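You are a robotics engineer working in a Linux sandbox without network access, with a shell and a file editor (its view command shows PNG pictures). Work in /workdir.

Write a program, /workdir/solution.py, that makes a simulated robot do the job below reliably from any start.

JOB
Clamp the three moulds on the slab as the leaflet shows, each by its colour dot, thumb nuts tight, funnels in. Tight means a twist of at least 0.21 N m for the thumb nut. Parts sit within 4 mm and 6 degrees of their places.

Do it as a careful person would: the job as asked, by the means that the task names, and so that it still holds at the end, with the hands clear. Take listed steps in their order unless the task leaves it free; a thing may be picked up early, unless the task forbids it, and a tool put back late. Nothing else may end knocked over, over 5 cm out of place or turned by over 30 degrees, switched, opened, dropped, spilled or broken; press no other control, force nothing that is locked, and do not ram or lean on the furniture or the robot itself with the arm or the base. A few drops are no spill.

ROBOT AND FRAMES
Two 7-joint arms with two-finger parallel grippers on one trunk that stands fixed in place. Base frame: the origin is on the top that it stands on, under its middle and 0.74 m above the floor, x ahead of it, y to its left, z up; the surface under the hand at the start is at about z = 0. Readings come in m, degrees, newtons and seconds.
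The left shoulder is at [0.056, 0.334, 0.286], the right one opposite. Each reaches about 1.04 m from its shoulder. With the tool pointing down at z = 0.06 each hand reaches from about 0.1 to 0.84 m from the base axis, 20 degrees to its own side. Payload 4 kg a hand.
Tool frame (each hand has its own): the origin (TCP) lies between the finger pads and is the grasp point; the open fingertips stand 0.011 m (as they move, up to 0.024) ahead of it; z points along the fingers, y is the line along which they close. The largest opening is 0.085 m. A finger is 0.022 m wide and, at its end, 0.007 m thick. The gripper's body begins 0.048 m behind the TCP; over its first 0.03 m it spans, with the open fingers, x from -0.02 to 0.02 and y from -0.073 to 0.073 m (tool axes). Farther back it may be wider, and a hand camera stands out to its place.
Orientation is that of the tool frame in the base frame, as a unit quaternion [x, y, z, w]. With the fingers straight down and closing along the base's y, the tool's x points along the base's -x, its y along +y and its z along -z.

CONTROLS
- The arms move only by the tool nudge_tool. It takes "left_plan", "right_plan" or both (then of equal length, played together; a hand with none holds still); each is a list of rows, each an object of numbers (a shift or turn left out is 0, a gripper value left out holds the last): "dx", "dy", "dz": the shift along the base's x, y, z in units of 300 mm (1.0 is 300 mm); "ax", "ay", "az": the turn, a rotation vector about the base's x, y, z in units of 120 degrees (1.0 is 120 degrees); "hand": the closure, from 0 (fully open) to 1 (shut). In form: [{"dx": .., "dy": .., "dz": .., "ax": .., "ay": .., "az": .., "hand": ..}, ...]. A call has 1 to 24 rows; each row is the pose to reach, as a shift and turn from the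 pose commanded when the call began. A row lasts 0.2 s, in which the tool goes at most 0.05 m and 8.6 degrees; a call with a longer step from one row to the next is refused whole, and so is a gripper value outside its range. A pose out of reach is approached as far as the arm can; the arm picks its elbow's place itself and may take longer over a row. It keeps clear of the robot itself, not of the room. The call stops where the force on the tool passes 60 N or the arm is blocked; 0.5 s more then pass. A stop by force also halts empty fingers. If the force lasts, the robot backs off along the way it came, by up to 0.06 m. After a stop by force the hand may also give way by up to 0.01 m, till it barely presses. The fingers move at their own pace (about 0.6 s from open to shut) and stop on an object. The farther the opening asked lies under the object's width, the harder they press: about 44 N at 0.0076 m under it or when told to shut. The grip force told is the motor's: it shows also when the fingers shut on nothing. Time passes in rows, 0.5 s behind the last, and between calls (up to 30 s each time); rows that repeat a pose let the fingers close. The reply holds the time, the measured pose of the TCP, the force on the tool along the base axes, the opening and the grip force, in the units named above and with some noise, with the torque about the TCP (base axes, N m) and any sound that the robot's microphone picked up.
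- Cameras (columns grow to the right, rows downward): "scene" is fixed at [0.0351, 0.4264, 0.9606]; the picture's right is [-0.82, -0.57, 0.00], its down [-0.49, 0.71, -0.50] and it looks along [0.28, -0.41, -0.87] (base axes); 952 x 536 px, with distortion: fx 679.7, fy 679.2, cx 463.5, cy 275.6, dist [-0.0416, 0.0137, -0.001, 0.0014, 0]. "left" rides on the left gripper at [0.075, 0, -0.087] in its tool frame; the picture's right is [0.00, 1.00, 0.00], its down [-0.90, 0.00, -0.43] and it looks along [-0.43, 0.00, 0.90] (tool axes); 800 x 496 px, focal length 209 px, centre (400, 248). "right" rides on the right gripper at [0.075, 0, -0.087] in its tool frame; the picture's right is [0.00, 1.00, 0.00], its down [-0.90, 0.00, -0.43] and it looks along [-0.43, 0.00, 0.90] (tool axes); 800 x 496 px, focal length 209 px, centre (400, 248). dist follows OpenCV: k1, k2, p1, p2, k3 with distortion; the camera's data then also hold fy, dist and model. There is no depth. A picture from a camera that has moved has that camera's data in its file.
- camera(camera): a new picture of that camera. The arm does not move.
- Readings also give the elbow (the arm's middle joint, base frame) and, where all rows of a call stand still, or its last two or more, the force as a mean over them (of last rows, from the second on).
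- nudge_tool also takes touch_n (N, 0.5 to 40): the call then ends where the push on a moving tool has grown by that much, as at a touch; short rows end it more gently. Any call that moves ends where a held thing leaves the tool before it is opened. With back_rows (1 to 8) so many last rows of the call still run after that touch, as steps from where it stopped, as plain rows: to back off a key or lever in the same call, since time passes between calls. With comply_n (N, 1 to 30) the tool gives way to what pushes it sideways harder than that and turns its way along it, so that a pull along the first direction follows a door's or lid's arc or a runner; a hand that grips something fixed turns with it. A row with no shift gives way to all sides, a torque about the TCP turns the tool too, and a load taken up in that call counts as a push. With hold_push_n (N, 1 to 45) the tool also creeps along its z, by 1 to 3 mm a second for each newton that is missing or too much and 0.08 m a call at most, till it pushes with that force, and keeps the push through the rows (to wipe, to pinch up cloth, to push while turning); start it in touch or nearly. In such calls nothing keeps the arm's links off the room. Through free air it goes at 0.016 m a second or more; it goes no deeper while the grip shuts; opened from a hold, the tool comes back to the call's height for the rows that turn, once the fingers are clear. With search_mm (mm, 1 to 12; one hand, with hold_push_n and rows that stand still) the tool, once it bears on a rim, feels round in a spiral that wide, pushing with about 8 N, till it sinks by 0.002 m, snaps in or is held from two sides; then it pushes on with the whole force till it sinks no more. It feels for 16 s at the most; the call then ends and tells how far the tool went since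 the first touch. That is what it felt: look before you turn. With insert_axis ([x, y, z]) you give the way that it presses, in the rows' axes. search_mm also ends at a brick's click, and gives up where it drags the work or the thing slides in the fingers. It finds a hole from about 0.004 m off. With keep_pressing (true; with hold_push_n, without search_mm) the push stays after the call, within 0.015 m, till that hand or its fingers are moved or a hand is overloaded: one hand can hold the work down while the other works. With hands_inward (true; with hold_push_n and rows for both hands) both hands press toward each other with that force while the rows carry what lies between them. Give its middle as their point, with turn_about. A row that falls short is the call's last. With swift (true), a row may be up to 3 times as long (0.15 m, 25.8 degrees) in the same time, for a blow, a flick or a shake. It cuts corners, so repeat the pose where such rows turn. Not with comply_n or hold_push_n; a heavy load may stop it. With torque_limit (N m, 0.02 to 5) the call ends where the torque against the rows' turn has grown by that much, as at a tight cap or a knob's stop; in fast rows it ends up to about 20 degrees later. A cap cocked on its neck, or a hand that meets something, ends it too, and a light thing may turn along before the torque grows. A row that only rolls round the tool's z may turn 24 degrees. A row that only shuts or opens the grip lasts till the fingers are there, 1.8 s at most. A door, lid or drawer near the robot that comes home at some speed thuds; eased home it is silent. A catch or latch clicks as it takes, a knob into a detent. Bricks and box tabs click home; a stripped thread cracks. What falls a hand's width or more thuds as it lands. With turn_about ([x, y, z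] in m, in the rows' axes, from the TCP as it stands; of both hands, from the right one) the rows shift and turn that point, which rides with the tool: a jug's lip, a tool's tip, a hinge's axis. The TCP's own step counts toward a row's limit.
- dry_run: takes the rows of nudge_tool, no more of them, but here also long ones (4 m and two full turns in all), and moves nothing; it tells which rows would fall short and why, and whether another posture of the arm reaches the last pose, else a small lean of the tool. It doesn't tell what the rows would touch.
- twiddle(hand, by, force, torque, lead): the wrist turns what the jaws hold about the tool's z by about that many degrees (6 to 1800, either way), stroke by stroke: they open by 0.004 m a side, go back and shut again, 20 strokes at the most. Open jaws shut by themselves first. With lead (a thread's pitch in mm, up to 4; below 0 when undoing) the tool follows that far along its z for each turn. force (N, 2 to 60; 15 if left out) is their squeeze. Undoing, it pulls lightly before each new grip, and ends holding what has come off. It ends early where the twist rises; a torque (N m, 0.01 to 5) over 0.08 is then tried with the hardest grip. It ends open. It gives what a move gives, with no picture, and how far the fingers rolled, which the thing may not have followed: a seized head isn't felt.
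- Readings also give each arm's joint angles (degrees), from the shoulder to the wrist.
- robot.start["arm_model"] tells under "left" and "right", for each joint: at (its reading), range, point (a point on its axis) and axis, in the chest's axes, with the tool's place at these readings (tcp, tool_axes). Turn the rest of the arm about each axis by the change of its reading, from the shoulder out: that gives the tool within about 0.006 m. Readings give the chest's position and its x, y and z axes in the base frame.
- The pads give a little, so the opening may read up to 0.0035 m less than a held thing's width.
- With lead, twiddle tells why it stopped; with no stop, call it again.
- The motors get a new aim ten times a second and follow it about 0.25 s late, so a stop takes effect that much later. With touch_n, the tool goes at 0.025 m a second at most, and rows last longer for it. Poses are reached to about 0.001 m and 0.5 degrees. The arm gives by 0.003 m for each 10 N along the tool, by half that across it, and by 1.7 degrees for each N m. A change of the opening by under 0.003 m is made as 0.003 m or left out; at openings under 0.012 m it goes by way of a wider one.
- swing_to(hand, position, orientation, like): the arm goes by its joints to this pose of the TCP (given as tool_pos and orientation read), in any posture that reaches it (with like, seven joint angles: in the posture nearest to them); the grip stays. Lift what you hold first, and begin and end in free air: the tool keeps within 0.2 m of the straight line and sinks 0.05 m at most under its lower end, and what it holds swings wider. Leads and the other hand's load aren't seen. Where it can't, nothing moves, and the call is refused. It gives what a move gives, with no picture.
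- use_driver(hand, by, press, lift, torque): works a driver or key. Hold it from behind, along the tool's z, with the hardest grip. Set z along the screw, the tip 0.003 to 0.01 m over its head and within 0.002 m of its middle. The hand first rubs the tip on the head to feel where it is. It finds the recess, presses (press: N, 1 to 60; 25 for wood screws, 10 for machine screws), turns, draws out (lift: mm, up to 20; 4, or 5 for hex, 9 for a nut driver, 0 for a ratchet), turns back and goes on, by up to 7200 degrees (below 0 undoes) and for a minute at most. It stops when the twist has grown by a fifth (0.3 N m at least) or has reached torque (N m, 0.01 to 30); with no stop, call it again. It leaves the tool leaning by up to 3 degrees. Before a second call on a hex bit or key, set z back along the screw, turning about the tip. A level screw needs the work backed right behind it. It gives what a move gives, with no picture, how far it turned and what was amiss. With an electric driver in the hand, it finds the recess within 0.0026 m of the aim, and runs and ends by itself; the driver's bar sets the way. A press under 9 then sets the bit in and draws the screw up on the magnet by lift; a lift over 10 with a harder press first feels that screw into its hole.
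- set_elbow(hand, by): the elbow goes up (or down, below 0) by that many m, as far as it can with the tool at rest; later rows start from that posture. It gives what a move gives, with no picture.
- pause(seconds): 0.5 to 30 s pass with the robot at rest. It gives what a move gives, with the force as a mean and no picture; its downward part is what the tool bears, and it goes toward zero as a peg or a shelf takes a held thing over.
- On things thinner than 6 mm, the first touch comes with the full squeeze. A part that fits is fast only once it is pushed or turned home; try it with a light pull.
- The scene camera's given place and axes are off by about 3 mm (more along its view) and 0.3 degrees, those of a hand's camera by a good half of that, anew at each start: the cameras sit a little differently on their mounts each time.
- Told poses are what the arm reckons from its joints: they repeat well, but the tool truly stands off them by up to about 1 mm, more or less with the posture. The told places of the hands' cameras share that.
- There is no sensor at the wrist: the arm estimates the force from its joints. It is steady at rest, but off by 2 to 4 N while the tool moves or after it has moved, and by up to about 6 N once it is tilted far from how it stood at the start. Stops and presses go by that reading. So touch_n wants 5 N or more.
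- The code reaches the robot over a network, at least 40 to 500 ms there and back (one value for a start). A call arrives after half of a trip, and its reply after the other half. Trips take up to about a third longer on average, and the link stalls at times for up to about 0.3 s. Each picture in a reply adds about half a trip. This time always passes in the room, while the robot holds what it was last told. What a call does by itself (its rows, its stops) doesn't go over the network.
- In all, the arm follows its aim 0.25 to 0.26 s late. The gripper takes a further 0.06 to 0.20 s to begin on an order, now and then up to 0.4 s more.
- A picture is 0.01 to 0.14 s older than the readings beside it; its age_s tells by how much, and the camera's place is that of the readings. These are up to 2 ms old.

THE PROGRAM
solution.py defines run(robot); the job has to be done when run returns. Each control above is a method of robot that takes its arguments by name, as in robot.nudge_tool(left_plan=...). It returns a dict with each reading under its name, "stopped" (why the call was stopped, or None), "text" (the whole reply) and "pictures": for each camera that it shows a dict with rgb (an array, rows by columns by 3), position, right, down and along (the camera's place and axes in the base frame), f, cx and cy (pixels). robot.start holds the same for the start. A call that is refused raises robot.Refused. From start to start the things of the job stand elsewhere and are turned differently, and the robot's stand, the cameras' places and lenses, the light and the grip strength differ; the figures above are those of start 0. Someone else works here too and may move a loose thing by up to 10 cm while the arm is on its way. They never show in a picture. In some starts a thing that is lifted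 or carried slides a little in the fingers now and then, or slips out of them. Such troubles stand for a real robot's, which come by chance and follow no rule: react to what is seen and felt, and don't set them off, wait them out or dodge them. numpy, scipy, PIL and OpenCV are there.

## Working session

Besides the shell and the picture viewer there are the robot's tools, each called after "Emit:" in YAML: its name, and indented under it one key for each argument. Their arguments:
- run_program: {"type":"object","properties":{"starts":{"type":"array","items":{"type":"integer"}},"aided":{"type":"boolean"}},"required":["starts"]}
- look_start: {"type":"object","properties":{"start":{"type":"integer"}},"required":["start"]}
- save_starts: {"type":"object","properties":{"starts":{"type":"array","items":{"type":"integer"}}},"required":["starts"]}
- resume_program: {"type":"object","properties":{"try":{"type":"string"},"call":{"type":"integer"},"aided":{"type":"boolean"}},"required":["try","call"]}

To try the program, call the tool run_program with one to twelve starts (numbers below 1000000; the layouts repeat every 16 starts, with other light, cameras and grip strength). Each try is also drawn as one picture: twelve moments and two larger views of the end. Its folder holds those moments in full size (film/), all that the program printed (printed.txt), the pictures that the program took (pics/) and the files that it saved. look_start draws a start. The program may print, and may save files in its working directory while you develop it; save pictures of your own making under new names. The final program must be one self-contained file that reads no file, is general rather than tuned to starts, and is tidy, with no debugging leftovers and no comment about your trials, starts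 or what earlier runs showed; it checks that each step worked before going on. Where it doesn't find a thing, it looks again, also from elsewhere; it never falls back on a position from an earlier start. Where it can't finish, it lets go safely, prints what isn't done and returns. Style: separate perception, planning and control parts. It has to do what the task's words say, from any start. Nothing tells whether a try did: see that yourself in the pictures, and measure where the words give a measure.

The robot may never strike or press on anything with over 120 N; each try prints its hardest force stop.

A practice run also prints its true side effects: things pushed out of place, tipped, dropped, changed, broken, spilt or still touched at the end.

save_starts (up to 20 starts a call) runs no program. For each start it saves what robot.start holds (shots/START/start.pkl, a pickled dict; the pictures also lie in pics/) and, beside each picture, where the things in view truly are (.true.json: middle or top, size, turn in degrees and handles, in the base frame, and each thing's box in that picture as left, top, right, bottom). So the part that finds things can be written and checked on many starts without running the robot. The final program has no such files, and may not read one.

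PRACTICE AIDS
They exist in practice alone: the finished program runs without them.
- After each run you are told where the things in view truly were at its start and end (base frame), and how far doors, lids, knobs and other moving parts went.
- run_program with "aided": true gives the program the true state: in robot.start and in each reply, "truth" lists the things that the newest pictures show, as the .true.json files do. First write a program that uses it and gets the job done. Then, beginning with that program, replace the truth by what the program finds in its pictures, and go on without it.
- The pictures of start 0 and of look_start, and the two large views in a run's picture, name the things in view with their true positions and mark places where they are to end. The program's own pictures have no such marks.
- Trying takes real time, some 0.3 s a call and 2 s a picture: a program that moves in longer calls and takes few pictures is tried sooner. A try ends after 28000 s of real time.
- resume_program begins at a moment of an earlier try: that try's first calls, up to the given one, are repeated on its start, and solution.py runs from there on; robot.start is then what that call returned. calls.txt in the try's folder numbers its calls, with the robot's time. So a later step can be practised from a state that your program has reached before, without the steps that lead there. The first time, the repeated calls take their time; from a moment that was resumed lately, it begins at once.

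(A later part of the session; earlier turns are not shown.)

Emit:
run_program:
  starts: [412,413,414,415,5016,7121,9234,12347,20460,33573,48686,71799]
  aided: false

```text
start 412: the program ran to its end; ended at 1170 s after 485 calls; force stops 0; side effects: none; picture: runs/029_start412/film.png
truly, at the start (base frame, m): clamping slab middle [0.218, 0.005, 0.045], turned -43.0 degrees; pocket frame middle [0.463, 0.017, 0.023], turned 95.0 degrees; clamp bar middle [0.252, -0.223, 0.006], turned 167.0 degrees; pink mould block middle [0.522, 0.393, 0.015], turned 146.0 degrees; pink mould cover middle [0.511, 0.303, 0.011], turned -81.0 degrees; small funnel middle [0.26, -0.376, 0.022], turned -98.0 degrees; blue mould block middle [0.238, 0.336, 0.015], turned -12.0 degrees; blue mould cover middle [0.122, 0.212, 0.011], turned 79.0 degrees; small funnel middle [0.371, -0.365, 0.033], turned -91.0 degrees; yellow mould block middle [0.44, 0.243, 0.015], turned 89.0 degrees; yellow mould cover middle [0.326, 0.326, 0.011], turned -80.0 degrees; small funnel middle [0.44, -0.318, 0.022], turned 112.0 degrees; thumb nut middle [0.398, -0.461, 0.009], turned 37.0 degrees; thumb nut middle [0.489, -0.467, 0.009], turned 71.0 degrees; leaflet middle [0.639, -0.13, 0.133], turned -91.0 degrees; wood stain tin middle [0.68, 0.45, 0.059], turned -78.0 degrees
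truly, at the end (base frame, m): clamping slab middle [0.218, 0.005, 0.045], turned -43.0 degrees; pocket frame middle [0.218, 0.006, 0.045], turned 137.0 degrees; clamp bar middle [0.219, 0.005, 0.074], turned 137.0 degrees; pink mould block middle [0.174, 0.045, 0.037], turned 137.0 degrees; pink mould cover middle [0.174, 0.045, 0.057], turned 138.0 degrees; small funnel middle [0.219, 0.005, 0.086], turned -110.0 degrees; blue mould block middle [0.218, 0.005, 0.037], turned -43.0 degrees; blue mould cover middle [0.218, 0.004, 0.057], turned -43.0 degrees; small funnel middle [0.175, 0.046, 0.086], turned -72.0 degrees; yellow mould block middle [0.261, -0.035, 0.037], turned 137.0 degrees; yellow mould cover middle [0.261, -0.035, 0.057], turned -42.0 degrees; small funnel middle [0.263, -0.035, 0.086], turned 130.0 degrees; thumb nut middle [0.128, 0.088, 0.088], turned 55.0 degrees; thumb nut middle [0.308, -0.077, 0.088], turned 57.0 degrees; funnel holder middle [0.371, -0.365, 0.014], turned -91.0 degrees
The moulds are clamped and the funnels are in.

start 413: the program ran to its end; ended at 1113 s after 476 calls; force stops 0; side effects: none; picture: runs/029_start413/film.png
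truly, at the start (base frame, m): clamping slab middle [0.45, 0.117, 0.045], turned -91.0 degrees; pocket frame middle [0.675, 0.258, 0.023], turned -178.0 degrees; clamp bar middle [0.287, 0.114, 0.006], turned 105.0 degrees; pink mould block middle [0.438, -0.101, 0.015], turned -21.0 degrees; pink mould cover middle [0.821, -0.188, 0.011], turned -27.0 degrees; small funnel middle [0.104, 0.035, 0.022], turned -126.0 degrees; blue mould block middle [0.593, 0.026, 0.015], turned 142.0 degrees; blue mould cover middle [0.727, -0.108, 0.011], turned 156.0 degrees; small funnel middle [0.187, -0.052, 0.033], turned -177.0 degrees; yellow mould block middle [0.659, -0.185, 0.015], turned -3.0 degrees; yellow mould cover middle [0.783, 0.088, 0.011], turned -7.0 degrees; small funnel middle [0.149, -0.162, 0.012], turned 134.0 degrees; thumb nut middle [0.123, 0.113, 0.009], turned 146.0 degrees; thumb nut middle [0.056, -0.103, 0.009], turned -40.0 degrees; leaflet middle [0.527, -0.319, 0.133], turned -180.0 degrees; funnel holder middle [0.187, -0.052, 0.014], turned -177.0 degrees
truly, at the end (base frame, m): clamping slab middle [0.449, 0.117, 0.045], turned -91.0 degrees; pocket frame middle [0.449, 0.118, 0.045], turned 89.0 degrees; clamp bar middle [0.449, 0.117, 0.074], turned 89.0 degrees; pink mould block middle [0.45, 0.177, 0.037], turned 89.0 degrees; pink mould cover middle [0.449, 0.176, 0.057], turned 89.0 degrees; small funnel middle [0.448, 0.117, 0.086], turned -67.0 degrees; blue mould block middle [0.449, 0.117, 0.037], turned 88.0 degrees; blue mould cover middle [0.449, 0.117, 0.057], turned 89.0 degrees; small funnel middle [0.447, 0.057, 0.086], turned -148.0 degrees; yellow mould block middle [0.448, 0.057, 0.037], turned 88.0 degrees;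 yellow mould cover middle [0.448, 0.057, 0.057], turned -91.0 degrees; small funnel middle [0.45, 0.177, 0.086], turned 138.0 degrees; thumb nut middle [0.452, 0.239, 0.088], turned 28.0 degrees; thumb nut middle [0.446, -0.005, 0.088], turned -51.0 degrees
the frame is not where it was
The moulds are clamped and the funnels are in.

start 414: the program ran to its end; ended at 1441 s after 599 calls; force stops 0; side effects: none; picture: runs/029_start414/film.png
truly, at the start (base frame, m): clamping slab middle [0.193, 0.071, 0.045], turned -75.0 degrees; pocket frame middle [0.371, 0.034, 0.023], turned -83.0 degrees; clamp bar middle [0.409, -0.16, 0.006], turned -5.0 degrees; pink mould block middle [0.644, 0.272, 0.015], turned -68.0 degrees; pink mould cover middle [0.358, 0.48, 0.011], turned 153.0 degrees; small funnel middle [0.341, -0.16, 0.034], turned -180.0 degrees; blue mould block middle [0.456, 0.369, 0.015], turned 89.0 degrees; blue mould cover middle [0.334, 0.382, 0.011], turned -27.0 degrees; small funnel middle [0.409, -0.238, 0.022], turned -97.0 degrees; yellow mould block middle [0.33, 0.287, 0.015], turned -138.0 degrees; yellow mould cover middle [0.615, 0.428, 0.011], turned 84.0 degrees; small funnel middle [0.52, -0.23, 0.022], turned 126.0 degrees; thumb nut middle [0.231, -0.334, 0.009], turned 169.0 degrees; thumb nut middle [0.505, -0.294, 0.009], turned 119.0 degrees; leaflet middle [0.683, 0.006, 0.133], turned -90.0 degrees; funnel holder middle [0.368, -0.276, 0.014], turned -97.0 degrees
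truly, at the end (base frame, m): clamping slab middle [0.194, 0.071, 0.045], turned -76.0 degrees; pocket frame middle [0.193, 0.071, 0.045], turned -76.0 degrees; clamp bar middle [0.193, 0.071, 0.074], turned 104.0 degrees; pink mould block middle [0.178, 0.129, 0.037], turned 104.0 degrees; pink mould cover middle [0.179, 0.128, 0.057], turned 104.0 degrees; small funnel middle [0.209, 0.013, 0.086], turned -64.0 degrees; blue mould block middle [0.193, 0.071, 0.037], turned 104.0 degrees; blue mould cover middle [0.193, 0.071, 0.057], turned -76.0 degrees; small funnel middle [0.179, 0.129, 0.086], turned -26.0 degrees; yellow mould block middle [0.208, 0.013, 0.037], turned -77.0 degrees; yellow mould cover middle [0.208, 0.013, 0.057], turned 105.0 degrees; small funnel middle [0.193, 0.071, 0.086], turned -145.0 degrees; thumb nut middle [0.224, -0.047, 0.088], turned 110.0 degrees; thumb nut middle [0.163, 0.19, 0.088], turned 109.0 degrees
the part slipped out of the fingers
the funnel is not where it was
The moulds are clamped and the funnels are in.

start 415: the program ran to its end; ended at 1225 s after 576 calls; force stops 0; side effects: none; picture: runs/029_start415/film.png
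truly, at the start (base frame, m): clamping slab middle [0.281, -0.114, 0.045], turned -158.0 degrees; pocket frame middle [0.289, 0.082, 0.023], turned 9.0 degrees; clamp bar middle [0.386, -0.313, 0.006], turned 10.0 degrees; pink mould block middle [0.317, 0.328, 0.015], turned -50.0 degrees; pink mould cover middle [0.411, 0.26, 0.011], turned 109.0 degrees; small funnel middle [0.269, -0.338, 0.034], turned -159.0 degrees; blue mould block middle [0.488, 0.099, 0.015], turned 149.0 degrees; blue mould cover middle [0.116, 0.217, 0.011], turned 18.0 degrees; small funnel middle [0.394, -0.313, 0.034], turned 23.0 degrees; yellow mould block middle [0.299, 0.199, 0.015], turned 49.0 degrees; yellow mould cover middle [0.48, 0.434, 0.011], turned 58.0 degrees; small funnel middle [0.485, -0.337, 0.022], turned 41.0 degrees; thumb nut middle [0.133, -0.282, 0.009], turned -111.0 degrees; thumb nut middle [0.36, -0.494, 0.009], turned -137.0 degrees; leaflet middle [0.678, -0.1, 0.133], turned -91.0 degrees; wood stain tin middle [0.68, 0.45, 0.059], turned -78.0 degrees
truly, at the end (base frame, m): clamping slab middle [0.28, -0.114, 0.045], turned -158.0 degrees; pocket frame middle [0.281, -0.114, 0.045], turned 22.0 degrees; clamp bar middle [0.28, -0.115, 0.074], turned 22.0 degrees; pink mould block middle [0.335, -0.091, 0.037], turned -158.0 degrees; pink mould cover middle [0.335, -0.091, 0.057], turned 22.0 degrees; small funnel middle [0.225, -0.138, 0.086], turned -105.0 degrees; blue mould block middle [0.28, -0.114, 0.037], turned -158.0 degrees; blue mould cover middle [0.279, -0.114, 0.057], turned 22.0 degrees; small funnel middle [0.336, -0.092, 0.086], turned 74.0 degrees; yellow mould block middle [0.226, -0.137, 0.037], turned 22.0 degrees; yellow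 mould cover middle [0.226, -0.137, 0.057], turned 23.0 degrees; small funnel middle [0.28, -0.115, 0.086], turned 94.0 degrees; thumb nut middle [0.167, -0.161, 0.088], turned -151.0 degrees; thumb nut middle [0.393, -0.068, 0.088], turned -91.0 degrees; funnel holder middle [0.397, -0.397, 0.014], turned -80.0 degrees
the pink cover is not where it was
the pink cover is not where it was
The moulds are clamped and the funnels are in.

start 5016: the program ran to its end; ended at 1259 s after 553 calls; force stops 0; side effects: none; picture: runs/029_start5016/film.png
truly, at the start (base frame, m): clamping slab middle [0.334, 0.11, 0.045], turned 32.0 degrees; pocket frame middle [0.393, 0.327, 0.023], turned 6.0 degrees; clamp bar middle [0.37, -0.062, 0.006], turned 1.0 degrees; pink mould block middle [0.161, 0.325, 0.015], turned 166.0 degrees; pink mould cover middle [0.628, 0.523, 0.011], turned -33.0 degrees; small funnel middle [0.399, -0.221, 0.022], turned -95.0 degrees; blue mould block middle [0.482, 0.428, 0.015], turned -151.0 degrees; blue mould cover middle [0.357, 0.635, 0.011], turned 119.0 degrees; small funnel middle [0.34, -0.066, 0.034], turned -66.0 degrees; yellow mould block middle [0.357, 0.426, 0.015], turned 37.0 degrees; yellow mould cover middle [0.146, 0.443, 0.011], turned -90.0 degrees; small funnel middle [0.402, -0.096, 0.022], turned -127.0 degrees; thumb nut middle [0.301, -0.214, 0.009], turned -25.0 degrees; thumb nut middle [0.458, -0.287, 0.009], turned -59.0 degrees; leaflet middle [0.657, 0.121, 0.133], turned -87.0 degrees; funnel holder middle [0.467, -0.191, 0.014], turned -100.0 degrees
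truly, at the end (base frame, m): clamping slab middle [0.333, 0.112, 0.045], turned 32.0 degrees; pocket frame middle [0.333, 0.112, 0.045], turned 32.0 degrees; clamp bar middle [0.333, 0.112, 0.074], turned 32.0 degrees; pink mould block middle [0.282, 0.081, 0.037], turned -148.0 degrees; pink mould cover middle [0.283, 0.081, 0.057], turned -148.0 degrees; small funnel middle [0.385, 0.145, 0.086], turned -34.0 degrees; blue mould block middle [0.333, 0.112, 0.037], turned -148.0 degrees; blue mould cover middle [0.334, 0.112, 0.057], turned 32.0 degrees; small funnel middle [0.283, 0.081, 0.086], turned 57.0 degrees; yellow mould block middle [0.384, 0.142, 0.037], turned 32.0 degrees; yellow mould cover middle [0.383, 0.142, 0.057], turned 32.0 degrees; small funnel middle [0.333, 0.113, 0.086], turned -64.0 degrees; thumb nut middle [0.229, 0.048, 0.088], turned -54.0 degrees; thumb nut middle [0.437, 0.176, 0.088], turned 9.0 degrees
The moulds are clamped and the funnels are in.

start 7121: the program ran to its end; ended at 1489 s after 594 calls; force stops 0; side effects: none; picture: runs/029_start7121/film.png
truly, at the start (base frame, m): clamping slab middle [0.28, 0.139, 0.045], turned 12.0 degrees; pocket frame middle [0.39, 0.453, 0.023], turned -9.0 degrees; clamp bar middle [0.324, 0.005, 0.006], turned -6.0 degrees; pink mould block middle [0.072, 0.56, 0.015], turned -174.0 degrees; pink mould cover middle [0.201, 0.603, 0.011], turned -73.0 degrees; small funnel middle [0.259, -0.031, 0.022], turned 21.0 degrees; blue mould block middle [0.326, 0.325, 0.015], turned 130.0 degrees; blue mould cover middle [0.366, 0.557, 0.011], turned -9.0 degrees; small funnel middle [0.316, -0.032, 0.015], turned -9.0 degrees; yellow mould block middle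 [0.442, 0.28, 0.015], turned -81.0 degrees; yellow mould cover middle [0.321, 0.678, 0.011], turned 17.0 degrees; small funnel middle [0.533, -0.043, 0.022], turned -1.0 degrees; thumb nut middle [0.382, -0.169, 0.009], turned -59.0 degrees; thumb nut middle [0.549, -0.136, 0.009], turned 58.0 degrees; funnel holder middle [0.31, -0.079, 0.014], turned -96.0 degrees; wood stain tin middle [0.68, 0.75, 0.059], turned -78.0 degrees
truly, at the end (base frame, m): clamping slab middle [0.28, 0.139, 0.045], turned 12.0 degrees; pocket frame middle [0.28, 0.14, 0.045], turned 12.0 degrees; clamp bar middle [0.28, 0.139, 0.074], turned 12.0 degrees; pink mould block middle [0.221, 0.128, 0.037], turned 12.0 degrees; pink mould cover middle [0.222, 0.128, 0.057], turned -168.0 degrees; small funnel middle [0.338, 0.152, 0.086], turned 64.0 degrees; blue mould block middle [0.28, 0.14, 0.037], turned -168.0 degrees; blue mould cover middle [0.28, 0.14, 0.057], turned -168.0 degrees; small funnel middle [0.28, 0.139, 0.086], turned 92.0 degrees; yellow mould block middle [0.338, 0.153, 0.037], turned -168.0 degrees; yellow mould cover middle [0.338, 0.153, 0.057], turned 12.0 degrees; small funnel middle [0.221, 0.127, 0.086], turned 11.0 degrees; thumb nut middle [0.161, 0.113, 0.088], turned -76.0 degrees; thumb nut middle [0.399, 0.165, 0.088], turned 59.0 degrees
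the part slipped out of the fingers
the funnel does not sit in its place
The moulds are clamped and the funnels are in.

start 9234: the program ran to its end; ended at 1153 s after 537 calls; force stops 0; side effects: none; picture: runs/029_start9234/film.png
truly, at the start (base frame, m): clamping slab middle [0.298, -0.081, 0.045], turned -90.0 degrees; pocket frame middle [0.209, 0.153, 0.023], turned -173.0 degrees; clamp bar middle [0.369, -0.281, 0.006], turned -1.0 degrees; pink mould block middle [0.417, 0.078, 0.015], turned 37.0 degrees; pink mould cover middle [0.212, 0.289, 0.011], turned -126.0 degrees; small funnel middle [0.256, -0.278, 0.034], turned 111.0 degrees; blue mould block middle [0.333, 0.292, 0.015], turned 44.0 degrees; blue mould cover middle [0.386, 0.432, 0.011], turned 84.0 degrees; small funnel middle [0.362, -0.279, 0.034], turned -92.0 degrees; yellow mould block middle [0.558, 0.206, 0.015], turned -42.0 degrees; yellow mould cover middle [0.313, 0.476, 0.011], turned 90.0 degrees; small funnel middle [0.453, -0.398, 0.012], turned -53.0 degrees; thumb nut middle [0.276, -0.443, 0.009], turned -134.0 degrees; thumb nut middle [0.489, -0.498, 0.009], turned -31.0 degrees; leaflet middle [0.672, -0.171, 0.133], turned -89.0 degrees; funnel holder middle [0.366, -0.358, 0.014], turned -84.0 degrees
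truly, at the end (base frame, m): clamping slab middle [0.298, -0.081, 0.045], turned -90.0 degrees; pocket frame middle [0.298, -0.081, 0.045], turned 90.0 degrees; clamp bar middle [0.298, -0.082, 0.074], turned 90.0 degrees; pink mould block middle [0.297, -0.022, 0.037], turned 90.0 degrees; pink mould cover middle [0.297, -0.022, 0.057], turned -90.0 degrees; small funnel middle [0.299, -0.022, 0.086], turned 141.0 degrees; blue mould block middle [0.297, -0.082, 0.037], turned 90.0 degrees; blue mould cover middle [0.297, -0.082, 0.057], turned 90.0 degrees; small funnel middle [0.298, -0.081, 0.086], turned -32.0 degrees; yellow mould block middle [0.298, -0.141, 0.037], turned -91.0 degrees; yellow mould cover middle [0.298, -0.141, 0.057], turned -90.0 degrees; small funnel middle [0.299, -0.141, 0.086], turned -48.0 degrees; thumb nut middle [0.298, 0.041, 0.088], turned -142.0 degrees; thumb nut middle [0.298, -0.203, 0.088], turned -35.0 degrees; funnel holder middle [0.366, -0.358, 0.014], turned -84.0 degrees
The moulds are clamped and the funnels are in.

start 12347: the program ran to its end; ended at 1178 s after 556 calls; force stops 0; side effects: none; picture: runs/029_start12347/film.png
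truly, at the start (base frame, m): clamping slab middle [0.367, 0.202, 0.045], turned -89.0 degrees; pocket frame middle [0.625, 0.228, 0.023], turned -11.0 degrees; clamp bar middle [0.251, 0.003, 0.006], turned -80.0 degrees; pink mould block middle [0.718, -0.01, 0.015], turned -131.0 degrees; pink mould cover middle [0.612, -0.053, 0.011], turned -114.0 degrees; small funnel middle [0.089, 0.118, 0.012], turned -157.0 degrees; blue mould block middle [0.461, -0.113, 0.015], turned 53.0 degrees; blue mould cover middle [0.504, 0.015, 0.011], turned -84.0 degrees; small funnel middle [0.247, 0.041, 0.034], turned 143.0 degrees; yellow mould block middle [0.852, -0.025, 0.015], turned -5.0 degrees; yellow mould cover middle [0.697, -0.241, 0.011], turned 88.0 degrees; small funnel middle [0.086, -0.023, 0.012], turned -89.0 degrees; thumb nut middle [0.008, 0.15, 0.009], turned -8.0 degrees; thumb nut middle [0.089, -0.138, 0.009], turned -65.0 degrees; leaflet middle [0.436, -0.264, 0.133], turned 179.0 degrees
truly, at the end (base frame, m): clamping slab middle [0.366, 0.202, 0.045], turned -89.0 degrees; pocket frame middle [0.366, 0.203, 0.045], turned -89.0 degrees; clamp bar middle [0.366, 0.202, 0.074], turned -88.0 degrees; pink mould block middle [0.364, 0.262, 0.037], turned -89.0 degrees; pink mould cover middle [0.364, 0.261, 0.057], turned -89.0 degrees; small funnel middle [0.366, 0.203, 0.086], turned 133.0 degrees; blue mould block middle [0.366, 0.202, 0.037], turned 90.0 degrees; blue mould cover middle [0.366, 0.202, 0.057], turned -89.0 degrees; small funnel middle [0.367, 0.142, 0.086], turned 85.0 degrees; yellow mould block middle [0.368, 0.143, 0.037], turned 91.0 degrees; yellow mould cover middle [0.368, 0.143, 0.057], turned 91.0 degrees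; small funnel middle [0.364, 0.262, 0.086], turned 178.0 degrees; thumb nut middle [0.369, 0.08, 0.088], turned -104.0 degrees; thumb nut middle [0.363, 0.324, 0.088], turned 64.0 degrees
the funnel is not where it was
The moulds are clamped and the funnels are in.

start 20460: the program ran to its end; ended at 1301 s after 523 calls; force stops 0; side effects: none; picture: runs/029_start20460/film.png
truly, at the start (base frame, m): clamping slab middle [0.218, 0.005, 0.045], turned -43.0 degrees; pocket frame middle [0.463, 0.017, 0.023], turned 95.0 degrees; clamp bar middle [0.252, -0.223, 0.006], turned 167.0 degrees; pink mould block middle [0.522, 0.393, 0.015], turned 146.0 degrees; pink mould cover middle [0.511, 0.303, 0.011], turned -81.0 degrees; small funnel middle [0.26, -0.376, 0.022], turned -98.0 degrees; blue mould block middle [0.238, 0.336, 0.015], turned -12.0 degrees; blue mould cover middle [0.122, 0.212, 0.011], turned 79.0 degrees; small funnel middle [0.371, -0.365, 0.033], turned -91.0 degrees; yellow mould block middle [0.44, 0.243, 0.015], turned 89.0 degrees; yellow mould cover middle [0.326, 0.326, 0.011], turned -80.0 degrees; small funnel middle [0.44, -0.318, 0.022], turned 112.0 degrees; thumb nut middle [0.398, -0.461, 0.009], turned 37.0 degrees; thumb nut middle [0.489, -0.467, 0.009], turned 71.0 degrees; wood stain tin middle [0.68, 0.45, 0.059], turned -78.0 degrees; leaflet middle [0.639, -0.13, 0.133], turned -91.0 degrees
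truly, at the end (base frame, m): clamping slab middle [0.219, 0.005, 0.045], turned -42.0 degrees; pocket frame middle [0.219, 0.005, 0.045], turned 138.0 degrees; clamp bar middle [0.219, 0.005, 0.074], turned 138.0 degrees; pink mould block middle [0.175, 0.045, 0.037], turned 137.0 degrees; pink mould cover middle [0.175, 0.045, 0.057], turned 137.0 degrees; small funnel middle [0.218, 0.005, 0.086], turned -110.0 degrees; blue mould block middle [0.219, 0.004, 0.037], turned -42.0 degrees; blue mould cover middle [0.219, 0.004, 0.057], turned -42.0 degrees; small funnel middle [0.174, 0.046, 0.086], turned -72.0 degrees; yellow mould block middle [0.263, -0.035, 0.037], turned 137.0 degrees; yellow mould cover middle [0.263, -0.035, 0.057], turned -42.0 degrees; small funnel middle [0.263, -0.035, 0.086], turned -170.0 degrees; thumb nut middle [0.129, 0.087, 0.088], turned 20.0 degrees; thumb nut middle [0.309, -0.077, 0.088], turned 153.0 degrees; funnel holder middle [0.371, -0.365, 0.014], turned -91.0 degrees
the funnel does not sit in its place
The moulds are clamped and the funnels are in.

start 33573: the program ran to its end; ended at 1167 s after 506 calls; force stops 0; side effects: none; picture: runs/029_start33573/film.png
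truly, at the start (base frame, m): clamping slab middle [0.229, 0.057, 0.045], turned -46.0 degrees; pocket frame middle [0.454, 0.151, 0.023], turned -90.0 degrees; clamp bar middle [0.252, -0.146, 0.006], turned -1.0 degrees; pink mould block middle [0.365, 0.287, 0.015], turned -22.0 degrees; pink mould cover middle [0.206, 0.42, 0.011], turned 41.0 degrees; small funnel middle [0.221, -0.293, 0.022], turned -74.0 degrees; blue mould block middle [0.359, 0.396, 0.015], turned -131.0 degrees; blue mould cover middle [0.258, 0.276, 0.011], turned -10.0 degrees; small funnel middle [0.308, -0.243, 0.033], turned -87.0 degrees; yellow mould block middle [0.649, 0.39, 0.015], turned 69.0 degrees; yellow mould cover middle [0.237, 0.568, 0.011], turned 165.0 degrees; small funnel middle [0.412, -0.273, 0.022], turned -169.0 degrees; thumb nut middle [0.182, -0.419, 0.009], turned -119.0 degrees; thumb nut middle [0.359, -0.374, 0.009], turned -173.0 degrees; leaflet middle [0.651, -0.048, 0.133], turned -89.0 degrees; wood stain tin middle [0.68, 0.55, 0.059], turned -78.0 degrees
truly, at the end (base frame, m): clamping slab middle [0.229, 0.057, 0.045], turned -47.0 degrees; pocket frame middle [0.229, 0.058, 0.045], turned -47.0 degrees; clamp bar middle [0.23, 0.057, 0.074], turned -47.0 degrees; pink mould block middle [0.189, 0.101, 0.037], turned -47.0 degrees; pink mould cover middle [0.189, 0.101, 0.057], turned -47.0 degrees; small funnel middle [0.23, 0.057, 0.086], turned -1.0 degrees; blue mould block middle [0.229, 0.058, 0.037], turned 133.0 degrees; blue mould cover middle [0.229, 0.058, 0.057], turned -47.0 degrees; small funnel middle [0.188, 0.101, 0.086], turned -75.0 degrees; yellow mould block middle [0.27, 0.014, 0.037], turned -47.0 degrees; yellow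 mould cover middle [0.27, 0.014, 0.057], turned 134.0 degrees; small funnel middle [0.271, 0.013, 0.086], turned -155.0 degrees; thumb nut middle [0.313, -0.031, 0.088], turned -160.0 degrees; thumb nut middle [0.145, 0.146, 0.088], turned -126.0 degrees
The moulds are clamped and the funnels are in.

start 48686: the program ran to its end; ended at 1297 s after 567 calls; force stops 0; side effects: none; picture: runs/029_start48686/film.png
truly, at the start (base frame, m): clamping slab middle [0.193, 0.071, 0.045], turned -75.0 degrees; pocket frame middle [0.371, 0.034, 0.023], turned -83.0 degrees; clamp bar middle [0.409, -0.16, 0.006], turned -5.0 degrees; pink mould block middle [0.644, 0.272, 0.015], turned -68.0 degrees; pink mould cover middle [0.358, 0.48, 0.011], turned 153.0 degrees; small funnel middle [0.341, -0.16, 0.034], turned -180.0 degrees; blue mould block middle [0.456, 0.369, 0.015], turned 89.0 degrees; blue mould cover middle [0.334, 0.382, 0.011], turned -27.0 degrees; small funnel middle [0.409, -0.238, 0.022], turned -97.0 degrees; yellow mould block middle [0.33, 0.287, 0.015], turned -138.0 degrees; yellow mould cover middle [0.615, 0.428, 0.011], turned 84.0 degrees; small funnel middle [0.52, -0.23, 0.022], turned 126.0 degrees; thumb nut middle [0.231, -0.334, 0.009], turned 169.0 degrees; thumb nut middle [0.505, -0.294, 0.009], turned 119.0 degrees; leaflet middle [0.683, 0.006, 0.133], turned -90.0 degrees; funnel holder middle [0.368, -0.276, 0.014], turned -97.0 degrees
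truly, at the end (base frame, m): clamping slab middle [0.192, 0.071, 0.045], turned -76.0 degrees; pocket frame middle [0.192, 0.07, 0.045], turned -76.0 degrees; clamp bar middle [0.192, 0.07, 0.074], turned -76.0 degrees; pink mould block middle [0.178, 0.128, 0.037], turned 104.0 degrees; pink mould cover middle [0.179, 0.127, 0.057], turned 104.0 degrees; small funnel middle [0.192, 0.071, 0.086], turned -135.0 degrees; blue mould block middle [0.192, 0.071, 0.037], turned 104.0 degrees; blue mould cover middle [0.192, 0.071, 0.057], turned -76.0 degrees; small funnel middle [0.206, 0.011, 0.086], turned -24.0 degrees; yellow mould block middle [0.206, 0.012, 0.037], turned -77.0 degrees; yellow mould cover middle [0.207, 0.012, 0.057], turned 104.0 degrees; small funnel middle [0.178, 0.129, 0.086], turned -130.0 degrees; thumb nut middle [0.221, -0.048, 0.088], turned 76.0 degrees; thumb nut middle [0.162, 0.189, 0.088], turned 124.0 degrees
the blue block is not where it was
the blue block is not where it was
the part slipped out of the fingers
The moulds are clamped and the funnels are in.

start 71799: the program ran to its end; ended at 1080 s after 485 calls; force stops 0; side effects: none; picture: runs/029_start71799/film.png
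truly, at the start (base frame, m): clamping slab middle [0.339, -0.033, 0.045], turned -173.0 degrees; pocket frame middle [0.396, 0.218, 0.023], turned 55.0 degrees; clamp bar middle [0.534, -0.165, 0.006], turned -9.0 degrees; pink mould block middle [0.374, 0.581, 0.015], turned 140.0 degrees; pink mould cover middle [0.259, 0.403, 0.011], turned -124.0 degrees; small funnel middle [0.185, -0.226, 0.012], turned -170.0 degrees; blue mould block middle [0.451, 0.416, 0.015], turned 154.0 degrees; blue mould cover middle [0.233, 0.577, 0.011], turned 93.0 degrees; small funnel middle [0.346, -0.281, 0.022], turned -72.0 degrees; yellow mould block middle [0.244, 0.178, 0.015], turned 39.0 degrees; yellow mould cover middle [0.56, 0.402, 0.011], turned 137.0 degrees; small funnel middle [0.341, -0.2, 0.033], turned -89.0 degrees; thumb nut middle [0.21, -0.274, 0.009], turned 15.0 degrees; thumb nut middle [0.42, -0.421, 0.009], turned 103.0 degrees; funnel holder middle [0.281, -0.201, 0.014], turned -89.0 degrees; leaflet middle [0.65, 0.122, 0.133], turned -86.0 degrees
truly, at the end (base frame, m): clamping slab middle [0.339, -0.033, 0.045], turned -173.0 degrees; pocket frame middle [0.34, -0.033, 0.045], turned 7.0 degrees; clamp bar middle [0.34, -0.033, 0.074], turned 7.0 degrees; pink mould block middle [0.399, -0.026, 0.037], turned 7.0 degrees; pink mould cover middle [0.398, -0.026, 0.057], turned -173.0 degrees; small funnel middle [0.339, -0.033, 0.086], turned -119.0 degrees; blue mould block middle [0.339, -0.032, 0.037], turned 7.0 degrees; blue mould cover middle [0.338, -0.032, 0.057], turned 7.0 degrees; small funnel middle [0.28, -0.04, 0.086], turned -5.0 degrees; yellow mould block middle [0.28, -0.04, 0.037], turned 6.0 degrees; yellow mould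 cover middle [0.28, -0.04, 0.057], turned 6.0 degrees; small funnel middle [0.4, -0.026, 0.086], turned -52.0 degrees; thumb nut middle [0.46, -0.019, 0.088], turned 19.0 degrees; thumb nut middle [0.218, -0.047, 0.088], turned -169.0 degrees
The moulds are clamped and the funnels are in.
```

View /workdir/runs/029_start20460/film.png

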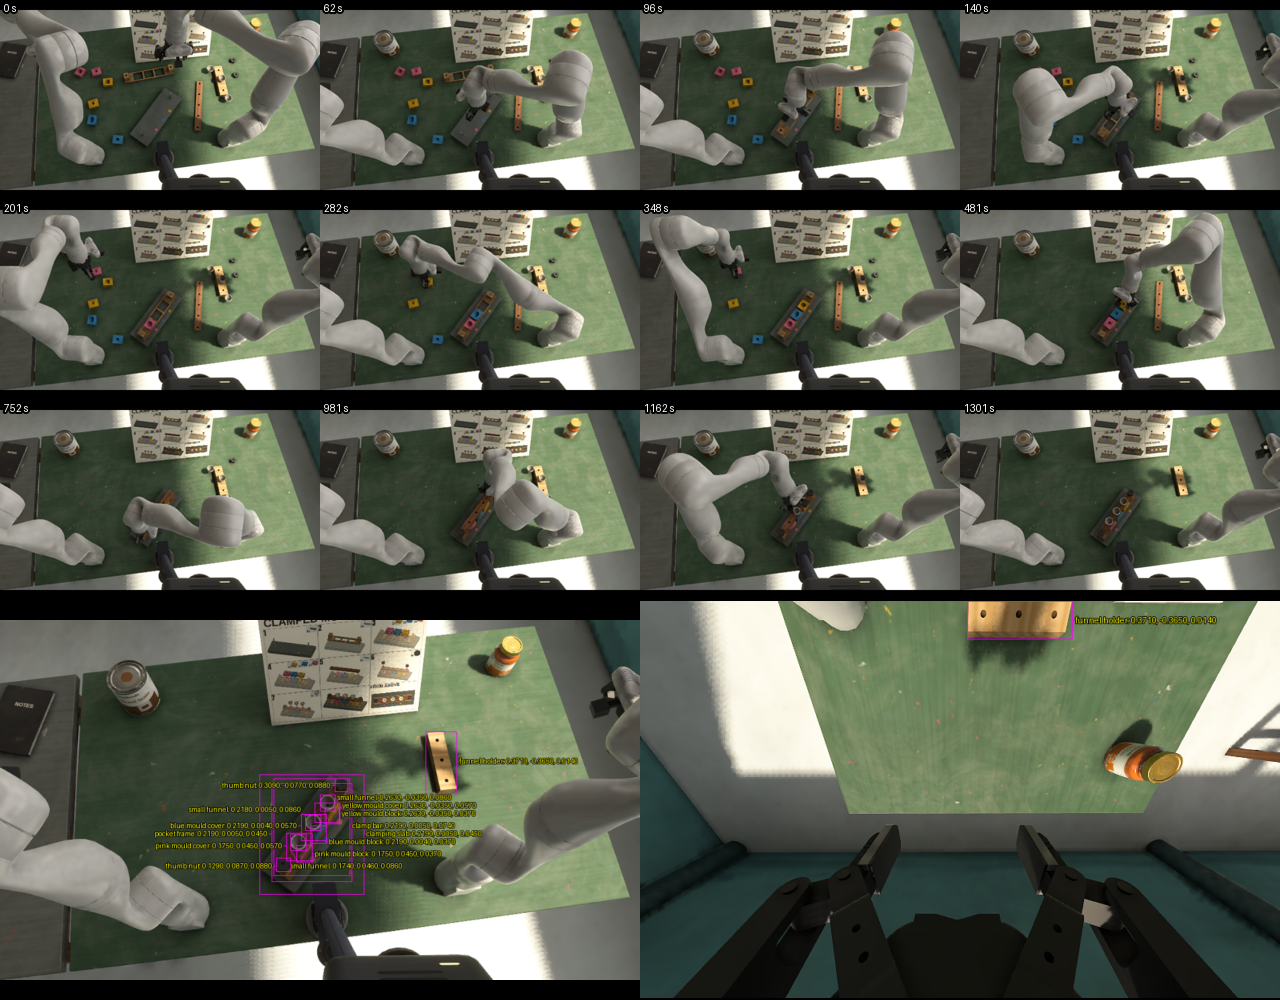

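```bash
cd /workdir && tail -90 runs/029_start20460/calls.txt | awk '{printf "%s %s %s | ", $1,$2,$4} END{print ""}' && ls runs/029_start20460/pics | tail -30 && grep -n "does not sit" -B28 -A10 solution.py | sed -n 1,110p
```

```text
434 1145.2 swing_to | 435 1145.5 camera | 436 1146.9 nudge_tool | 437 1149.4 nudge_tool | 438 1150.5 nudge_tool | 439 1150.8 camera | 440 1154.2 nudge_tool | 441 1155.9 nudge_tool | 442 1158.2 nudge_tool | 443 1159.7 nudge_tool | 444 1161.3 nudge_tool | 445 1161.7 camera | 446 1167.9 swing_to | 447 1169.6 nudge_tool | 448 1169.9 camera | 449 1176.0 swing_to | 450 1176.4 camera | 451 1178.6 pause | 452 1180.7 nudge_tool | 453 1186.8 swing_to | 454 1187.2 camera | 455 1188.4 nudge_tool | 456 1188.8 camera | 457 1190.0 nudge_tool | 458 1191.3 nudge_tool | 459 1192.3 nudge_tool | 460 1193.3 nudge_tool | 461 1196.2 nudge_tool | 462 1197.4 nudge_tool | 463 1198.5 nudge_tool | 464 1199.5 nudge_tool | 465 1200.5 nudge_tool | 466 1202.2 nudge_tool | 467 1203.7 nudge_tool | 468 1205.1 nudge_tool | 469 1205.4 camera | 470 1206.7 nudge_tool | 471 1207.1 camera | 472 1209.8 nudge_tool | 473 1210.8 nudge_tool | 474 1211.2 camera | 475 1212.5 nudge_tool | 476 1213.5 nudge_tool | 477 1214.6 nudge_tool | 478 1217.6 nudge_tool | 479 1219.3 nudge_tool | 480 1221.3 nudge_tool | 481 1223.4 nudge_tool | 482 1225.0 nudge_tool | 483 1225.3 camera | 484 1231.5 swing_to | 485 1235.9 swing_to | 486 1237.3 nudge_tool | 487 1240.0 swing_to | 488 1240.3 camera | 489 1241.8 nudge_tool | 490 1242.2 camera | 491 1243.6 nudge_tool | 492 1244.7 nudge_tool | 493 1245.7 nudge_tool | 494 1246.8 nudge_tool | 495 1249.6 nudge_tool | 496 1251.1 nudge_tool | 497 1252.1 nudge_tool | 498 1253.2 nudge_tool | 499 1254.2 nudge_tool | 500 1255.7 nudge_tool | 501 1257.1 nudge_tool | 502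 1259.0 nudge_tool | 503 1259.3 camera | 504 1262.5 swing_to | 505 1265.8 swing_to | 506 1266.1 camera | 507 1268.8 nudge_tool | 508 1270.0 nudge_tool | 509 1270.3 camera | 510 1271.6 nudge_tool | 511 1272.7 nudge_tool | 512 1273.7 nudge_tool | 513 1276.6 nudge_tool | 514 1278.4 nudge_tool | 515 1280.2 nudge_tool | 516 1282.1 nudge_tool | 517 1283.7 nudge_tool | 518 1284.1 camera | 519 1289.9 swing_to | 520 1291.5 nudge_tool | 521 1291.8 camera | 522 1296.6 swing_to | 523 1301.0 swing_to | 
501_left.json
501_left.png
503_left.json
503_left.png
507_left.json
507_left.png
509_left.json
509_left.png
522_left.json
522_left.png
524_left.json
524_left.png
527_left.json
527_left.png
537_left.json
537_left.png
542_right.json
542_right.png
544_right.json
544_right.png
557_right.json
557_right.png
560_right.json
560_right.png
563_right.json
563_right.png
572_right.json
572_right.png
576_right.json
576_right.png
2498-        nut, grasp, bottom = self.held, self.transfer.grasp, self.transfer.seat.pose(self.transfer.place)[2, 3]
2499-        nut.pose, self.held = shift(*(arm.pose @ self.in_hand)[:2, 3], height), None
2500-        for bout in range(8):
2501-            is_tight, sunk = arm.twiddle(1800 if bout else 30, NUT_TORQUE)
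2502-            if arm.opening < grasp.width - 0.005:
2503-                self.bench.lose(nut)
2504-                raise Trouble("the nut has come off its stud")
2505-            if is_tight and bout:
2506-                return
2507-            nut.pose[2, 3] = max(nut.pose[2, 3] - sunk, bottom)
2508-            arm.set_opening(max(arm.opening, grasp.width + 0.008))
2509-            square = pose(nut.pose[:3, 3] + grasp.tool[2, 3] * Z) @ turn(Z, yaw_of(arm.pose @ DOWN)) @ DOWN
2510-            arm.nudge(*difference(arm.pose, square), 0.002, touch_n=8)
2511-        raise Trouble("the nut does not come tight")
2512-
2513-    def check_seated(self, thing, view):
2514-        """Make sure that a part sits in its place on the slab, with more looks from elsewhere if in doubt."""
2515-        thing.fitted = True
2516-        results = [self.bench.misfit(view, thing)]
2517-        if results[0][0] is None or results[0][0] > SEATED:
2518-            for other in self.look_round(thing.middle, CLOSE_LOOKS, yaw_of(view.tool @ DOWN) + np.array([90, 200])):
2519-                results.append(self.bench.misfit(other, thing))
2520-        results = sorted((result for result in results if result[0] is not None), key=lambda result: result[0])
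2521-        results = results or [(np.inf, thing.pose)]
2522-        if results[(len(results) - 1) // 2][0] > SEATED:
2523-            thing.fitted, thing.pose = False, results[0][1]
2524-            if results[0][0] == np.inf:
2525-                self.bench.lose(thing)
2526:            raise Trouble(f"the {thing.name} does not sit in its place")
2527-
2528-    def check_funnels(self):
2529-        """A last look at the funnels, the only parts that nothing holds down."""
2530-        for view in self.look_round(self.bench.one("bar").middle, CLOSE_LOOKS, yaw_of(self.bench.one("bar").pose) + np.array([90])):
2531-            for funnel in self.bench.all("funnel"):
2532-                self.check_seated(funnel, view)
2533-
2534-    def recover(self):
2535-        """After a trouble: set down a part that is still held, give up one that is not, and draw the hand away."""
2536-        arm, thing = self.working, self.held
```

```bash
cd /workdir && ls runs/029_start20460/pics/*.png | tail -24 | xargs -n1 basename | tr '\n' ' '; echo; cd runs/029_start20460/pics && python3 - <<'E'
import glob,cv2,numpy as np
fs=sorted(glob.glob('*.png'))[-15:-6]
ims=[]
for f in fs:
    im=cv2.imread(f); im=im[40:400,200:620]
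    im=np.clip(im*1.6,0,255).astype(np.uint8)
    cv2.putText(im,f,(5,20),0,0.6,(0,255,255),2); ims.append(im)
cv2.imwrite('/tmp/t.png',np.vstack([np.hstack(ims[i:i+3]) for i in range(0,9,3)]))
E
```

```text
450_right.png 453_right.png 462_right.png 469_left.png 471_left.png 484_left.png 487_left.png 491_left.png 497_left.png 501_left.png 503_left.png 507_left.png 509_left.png 522_left.png 524_left.png 527_left.png 537_left.png 542_right.png 544_right.png 557_right.png 560_right.png 563_right.png 572_right.png 576_right.png 
```

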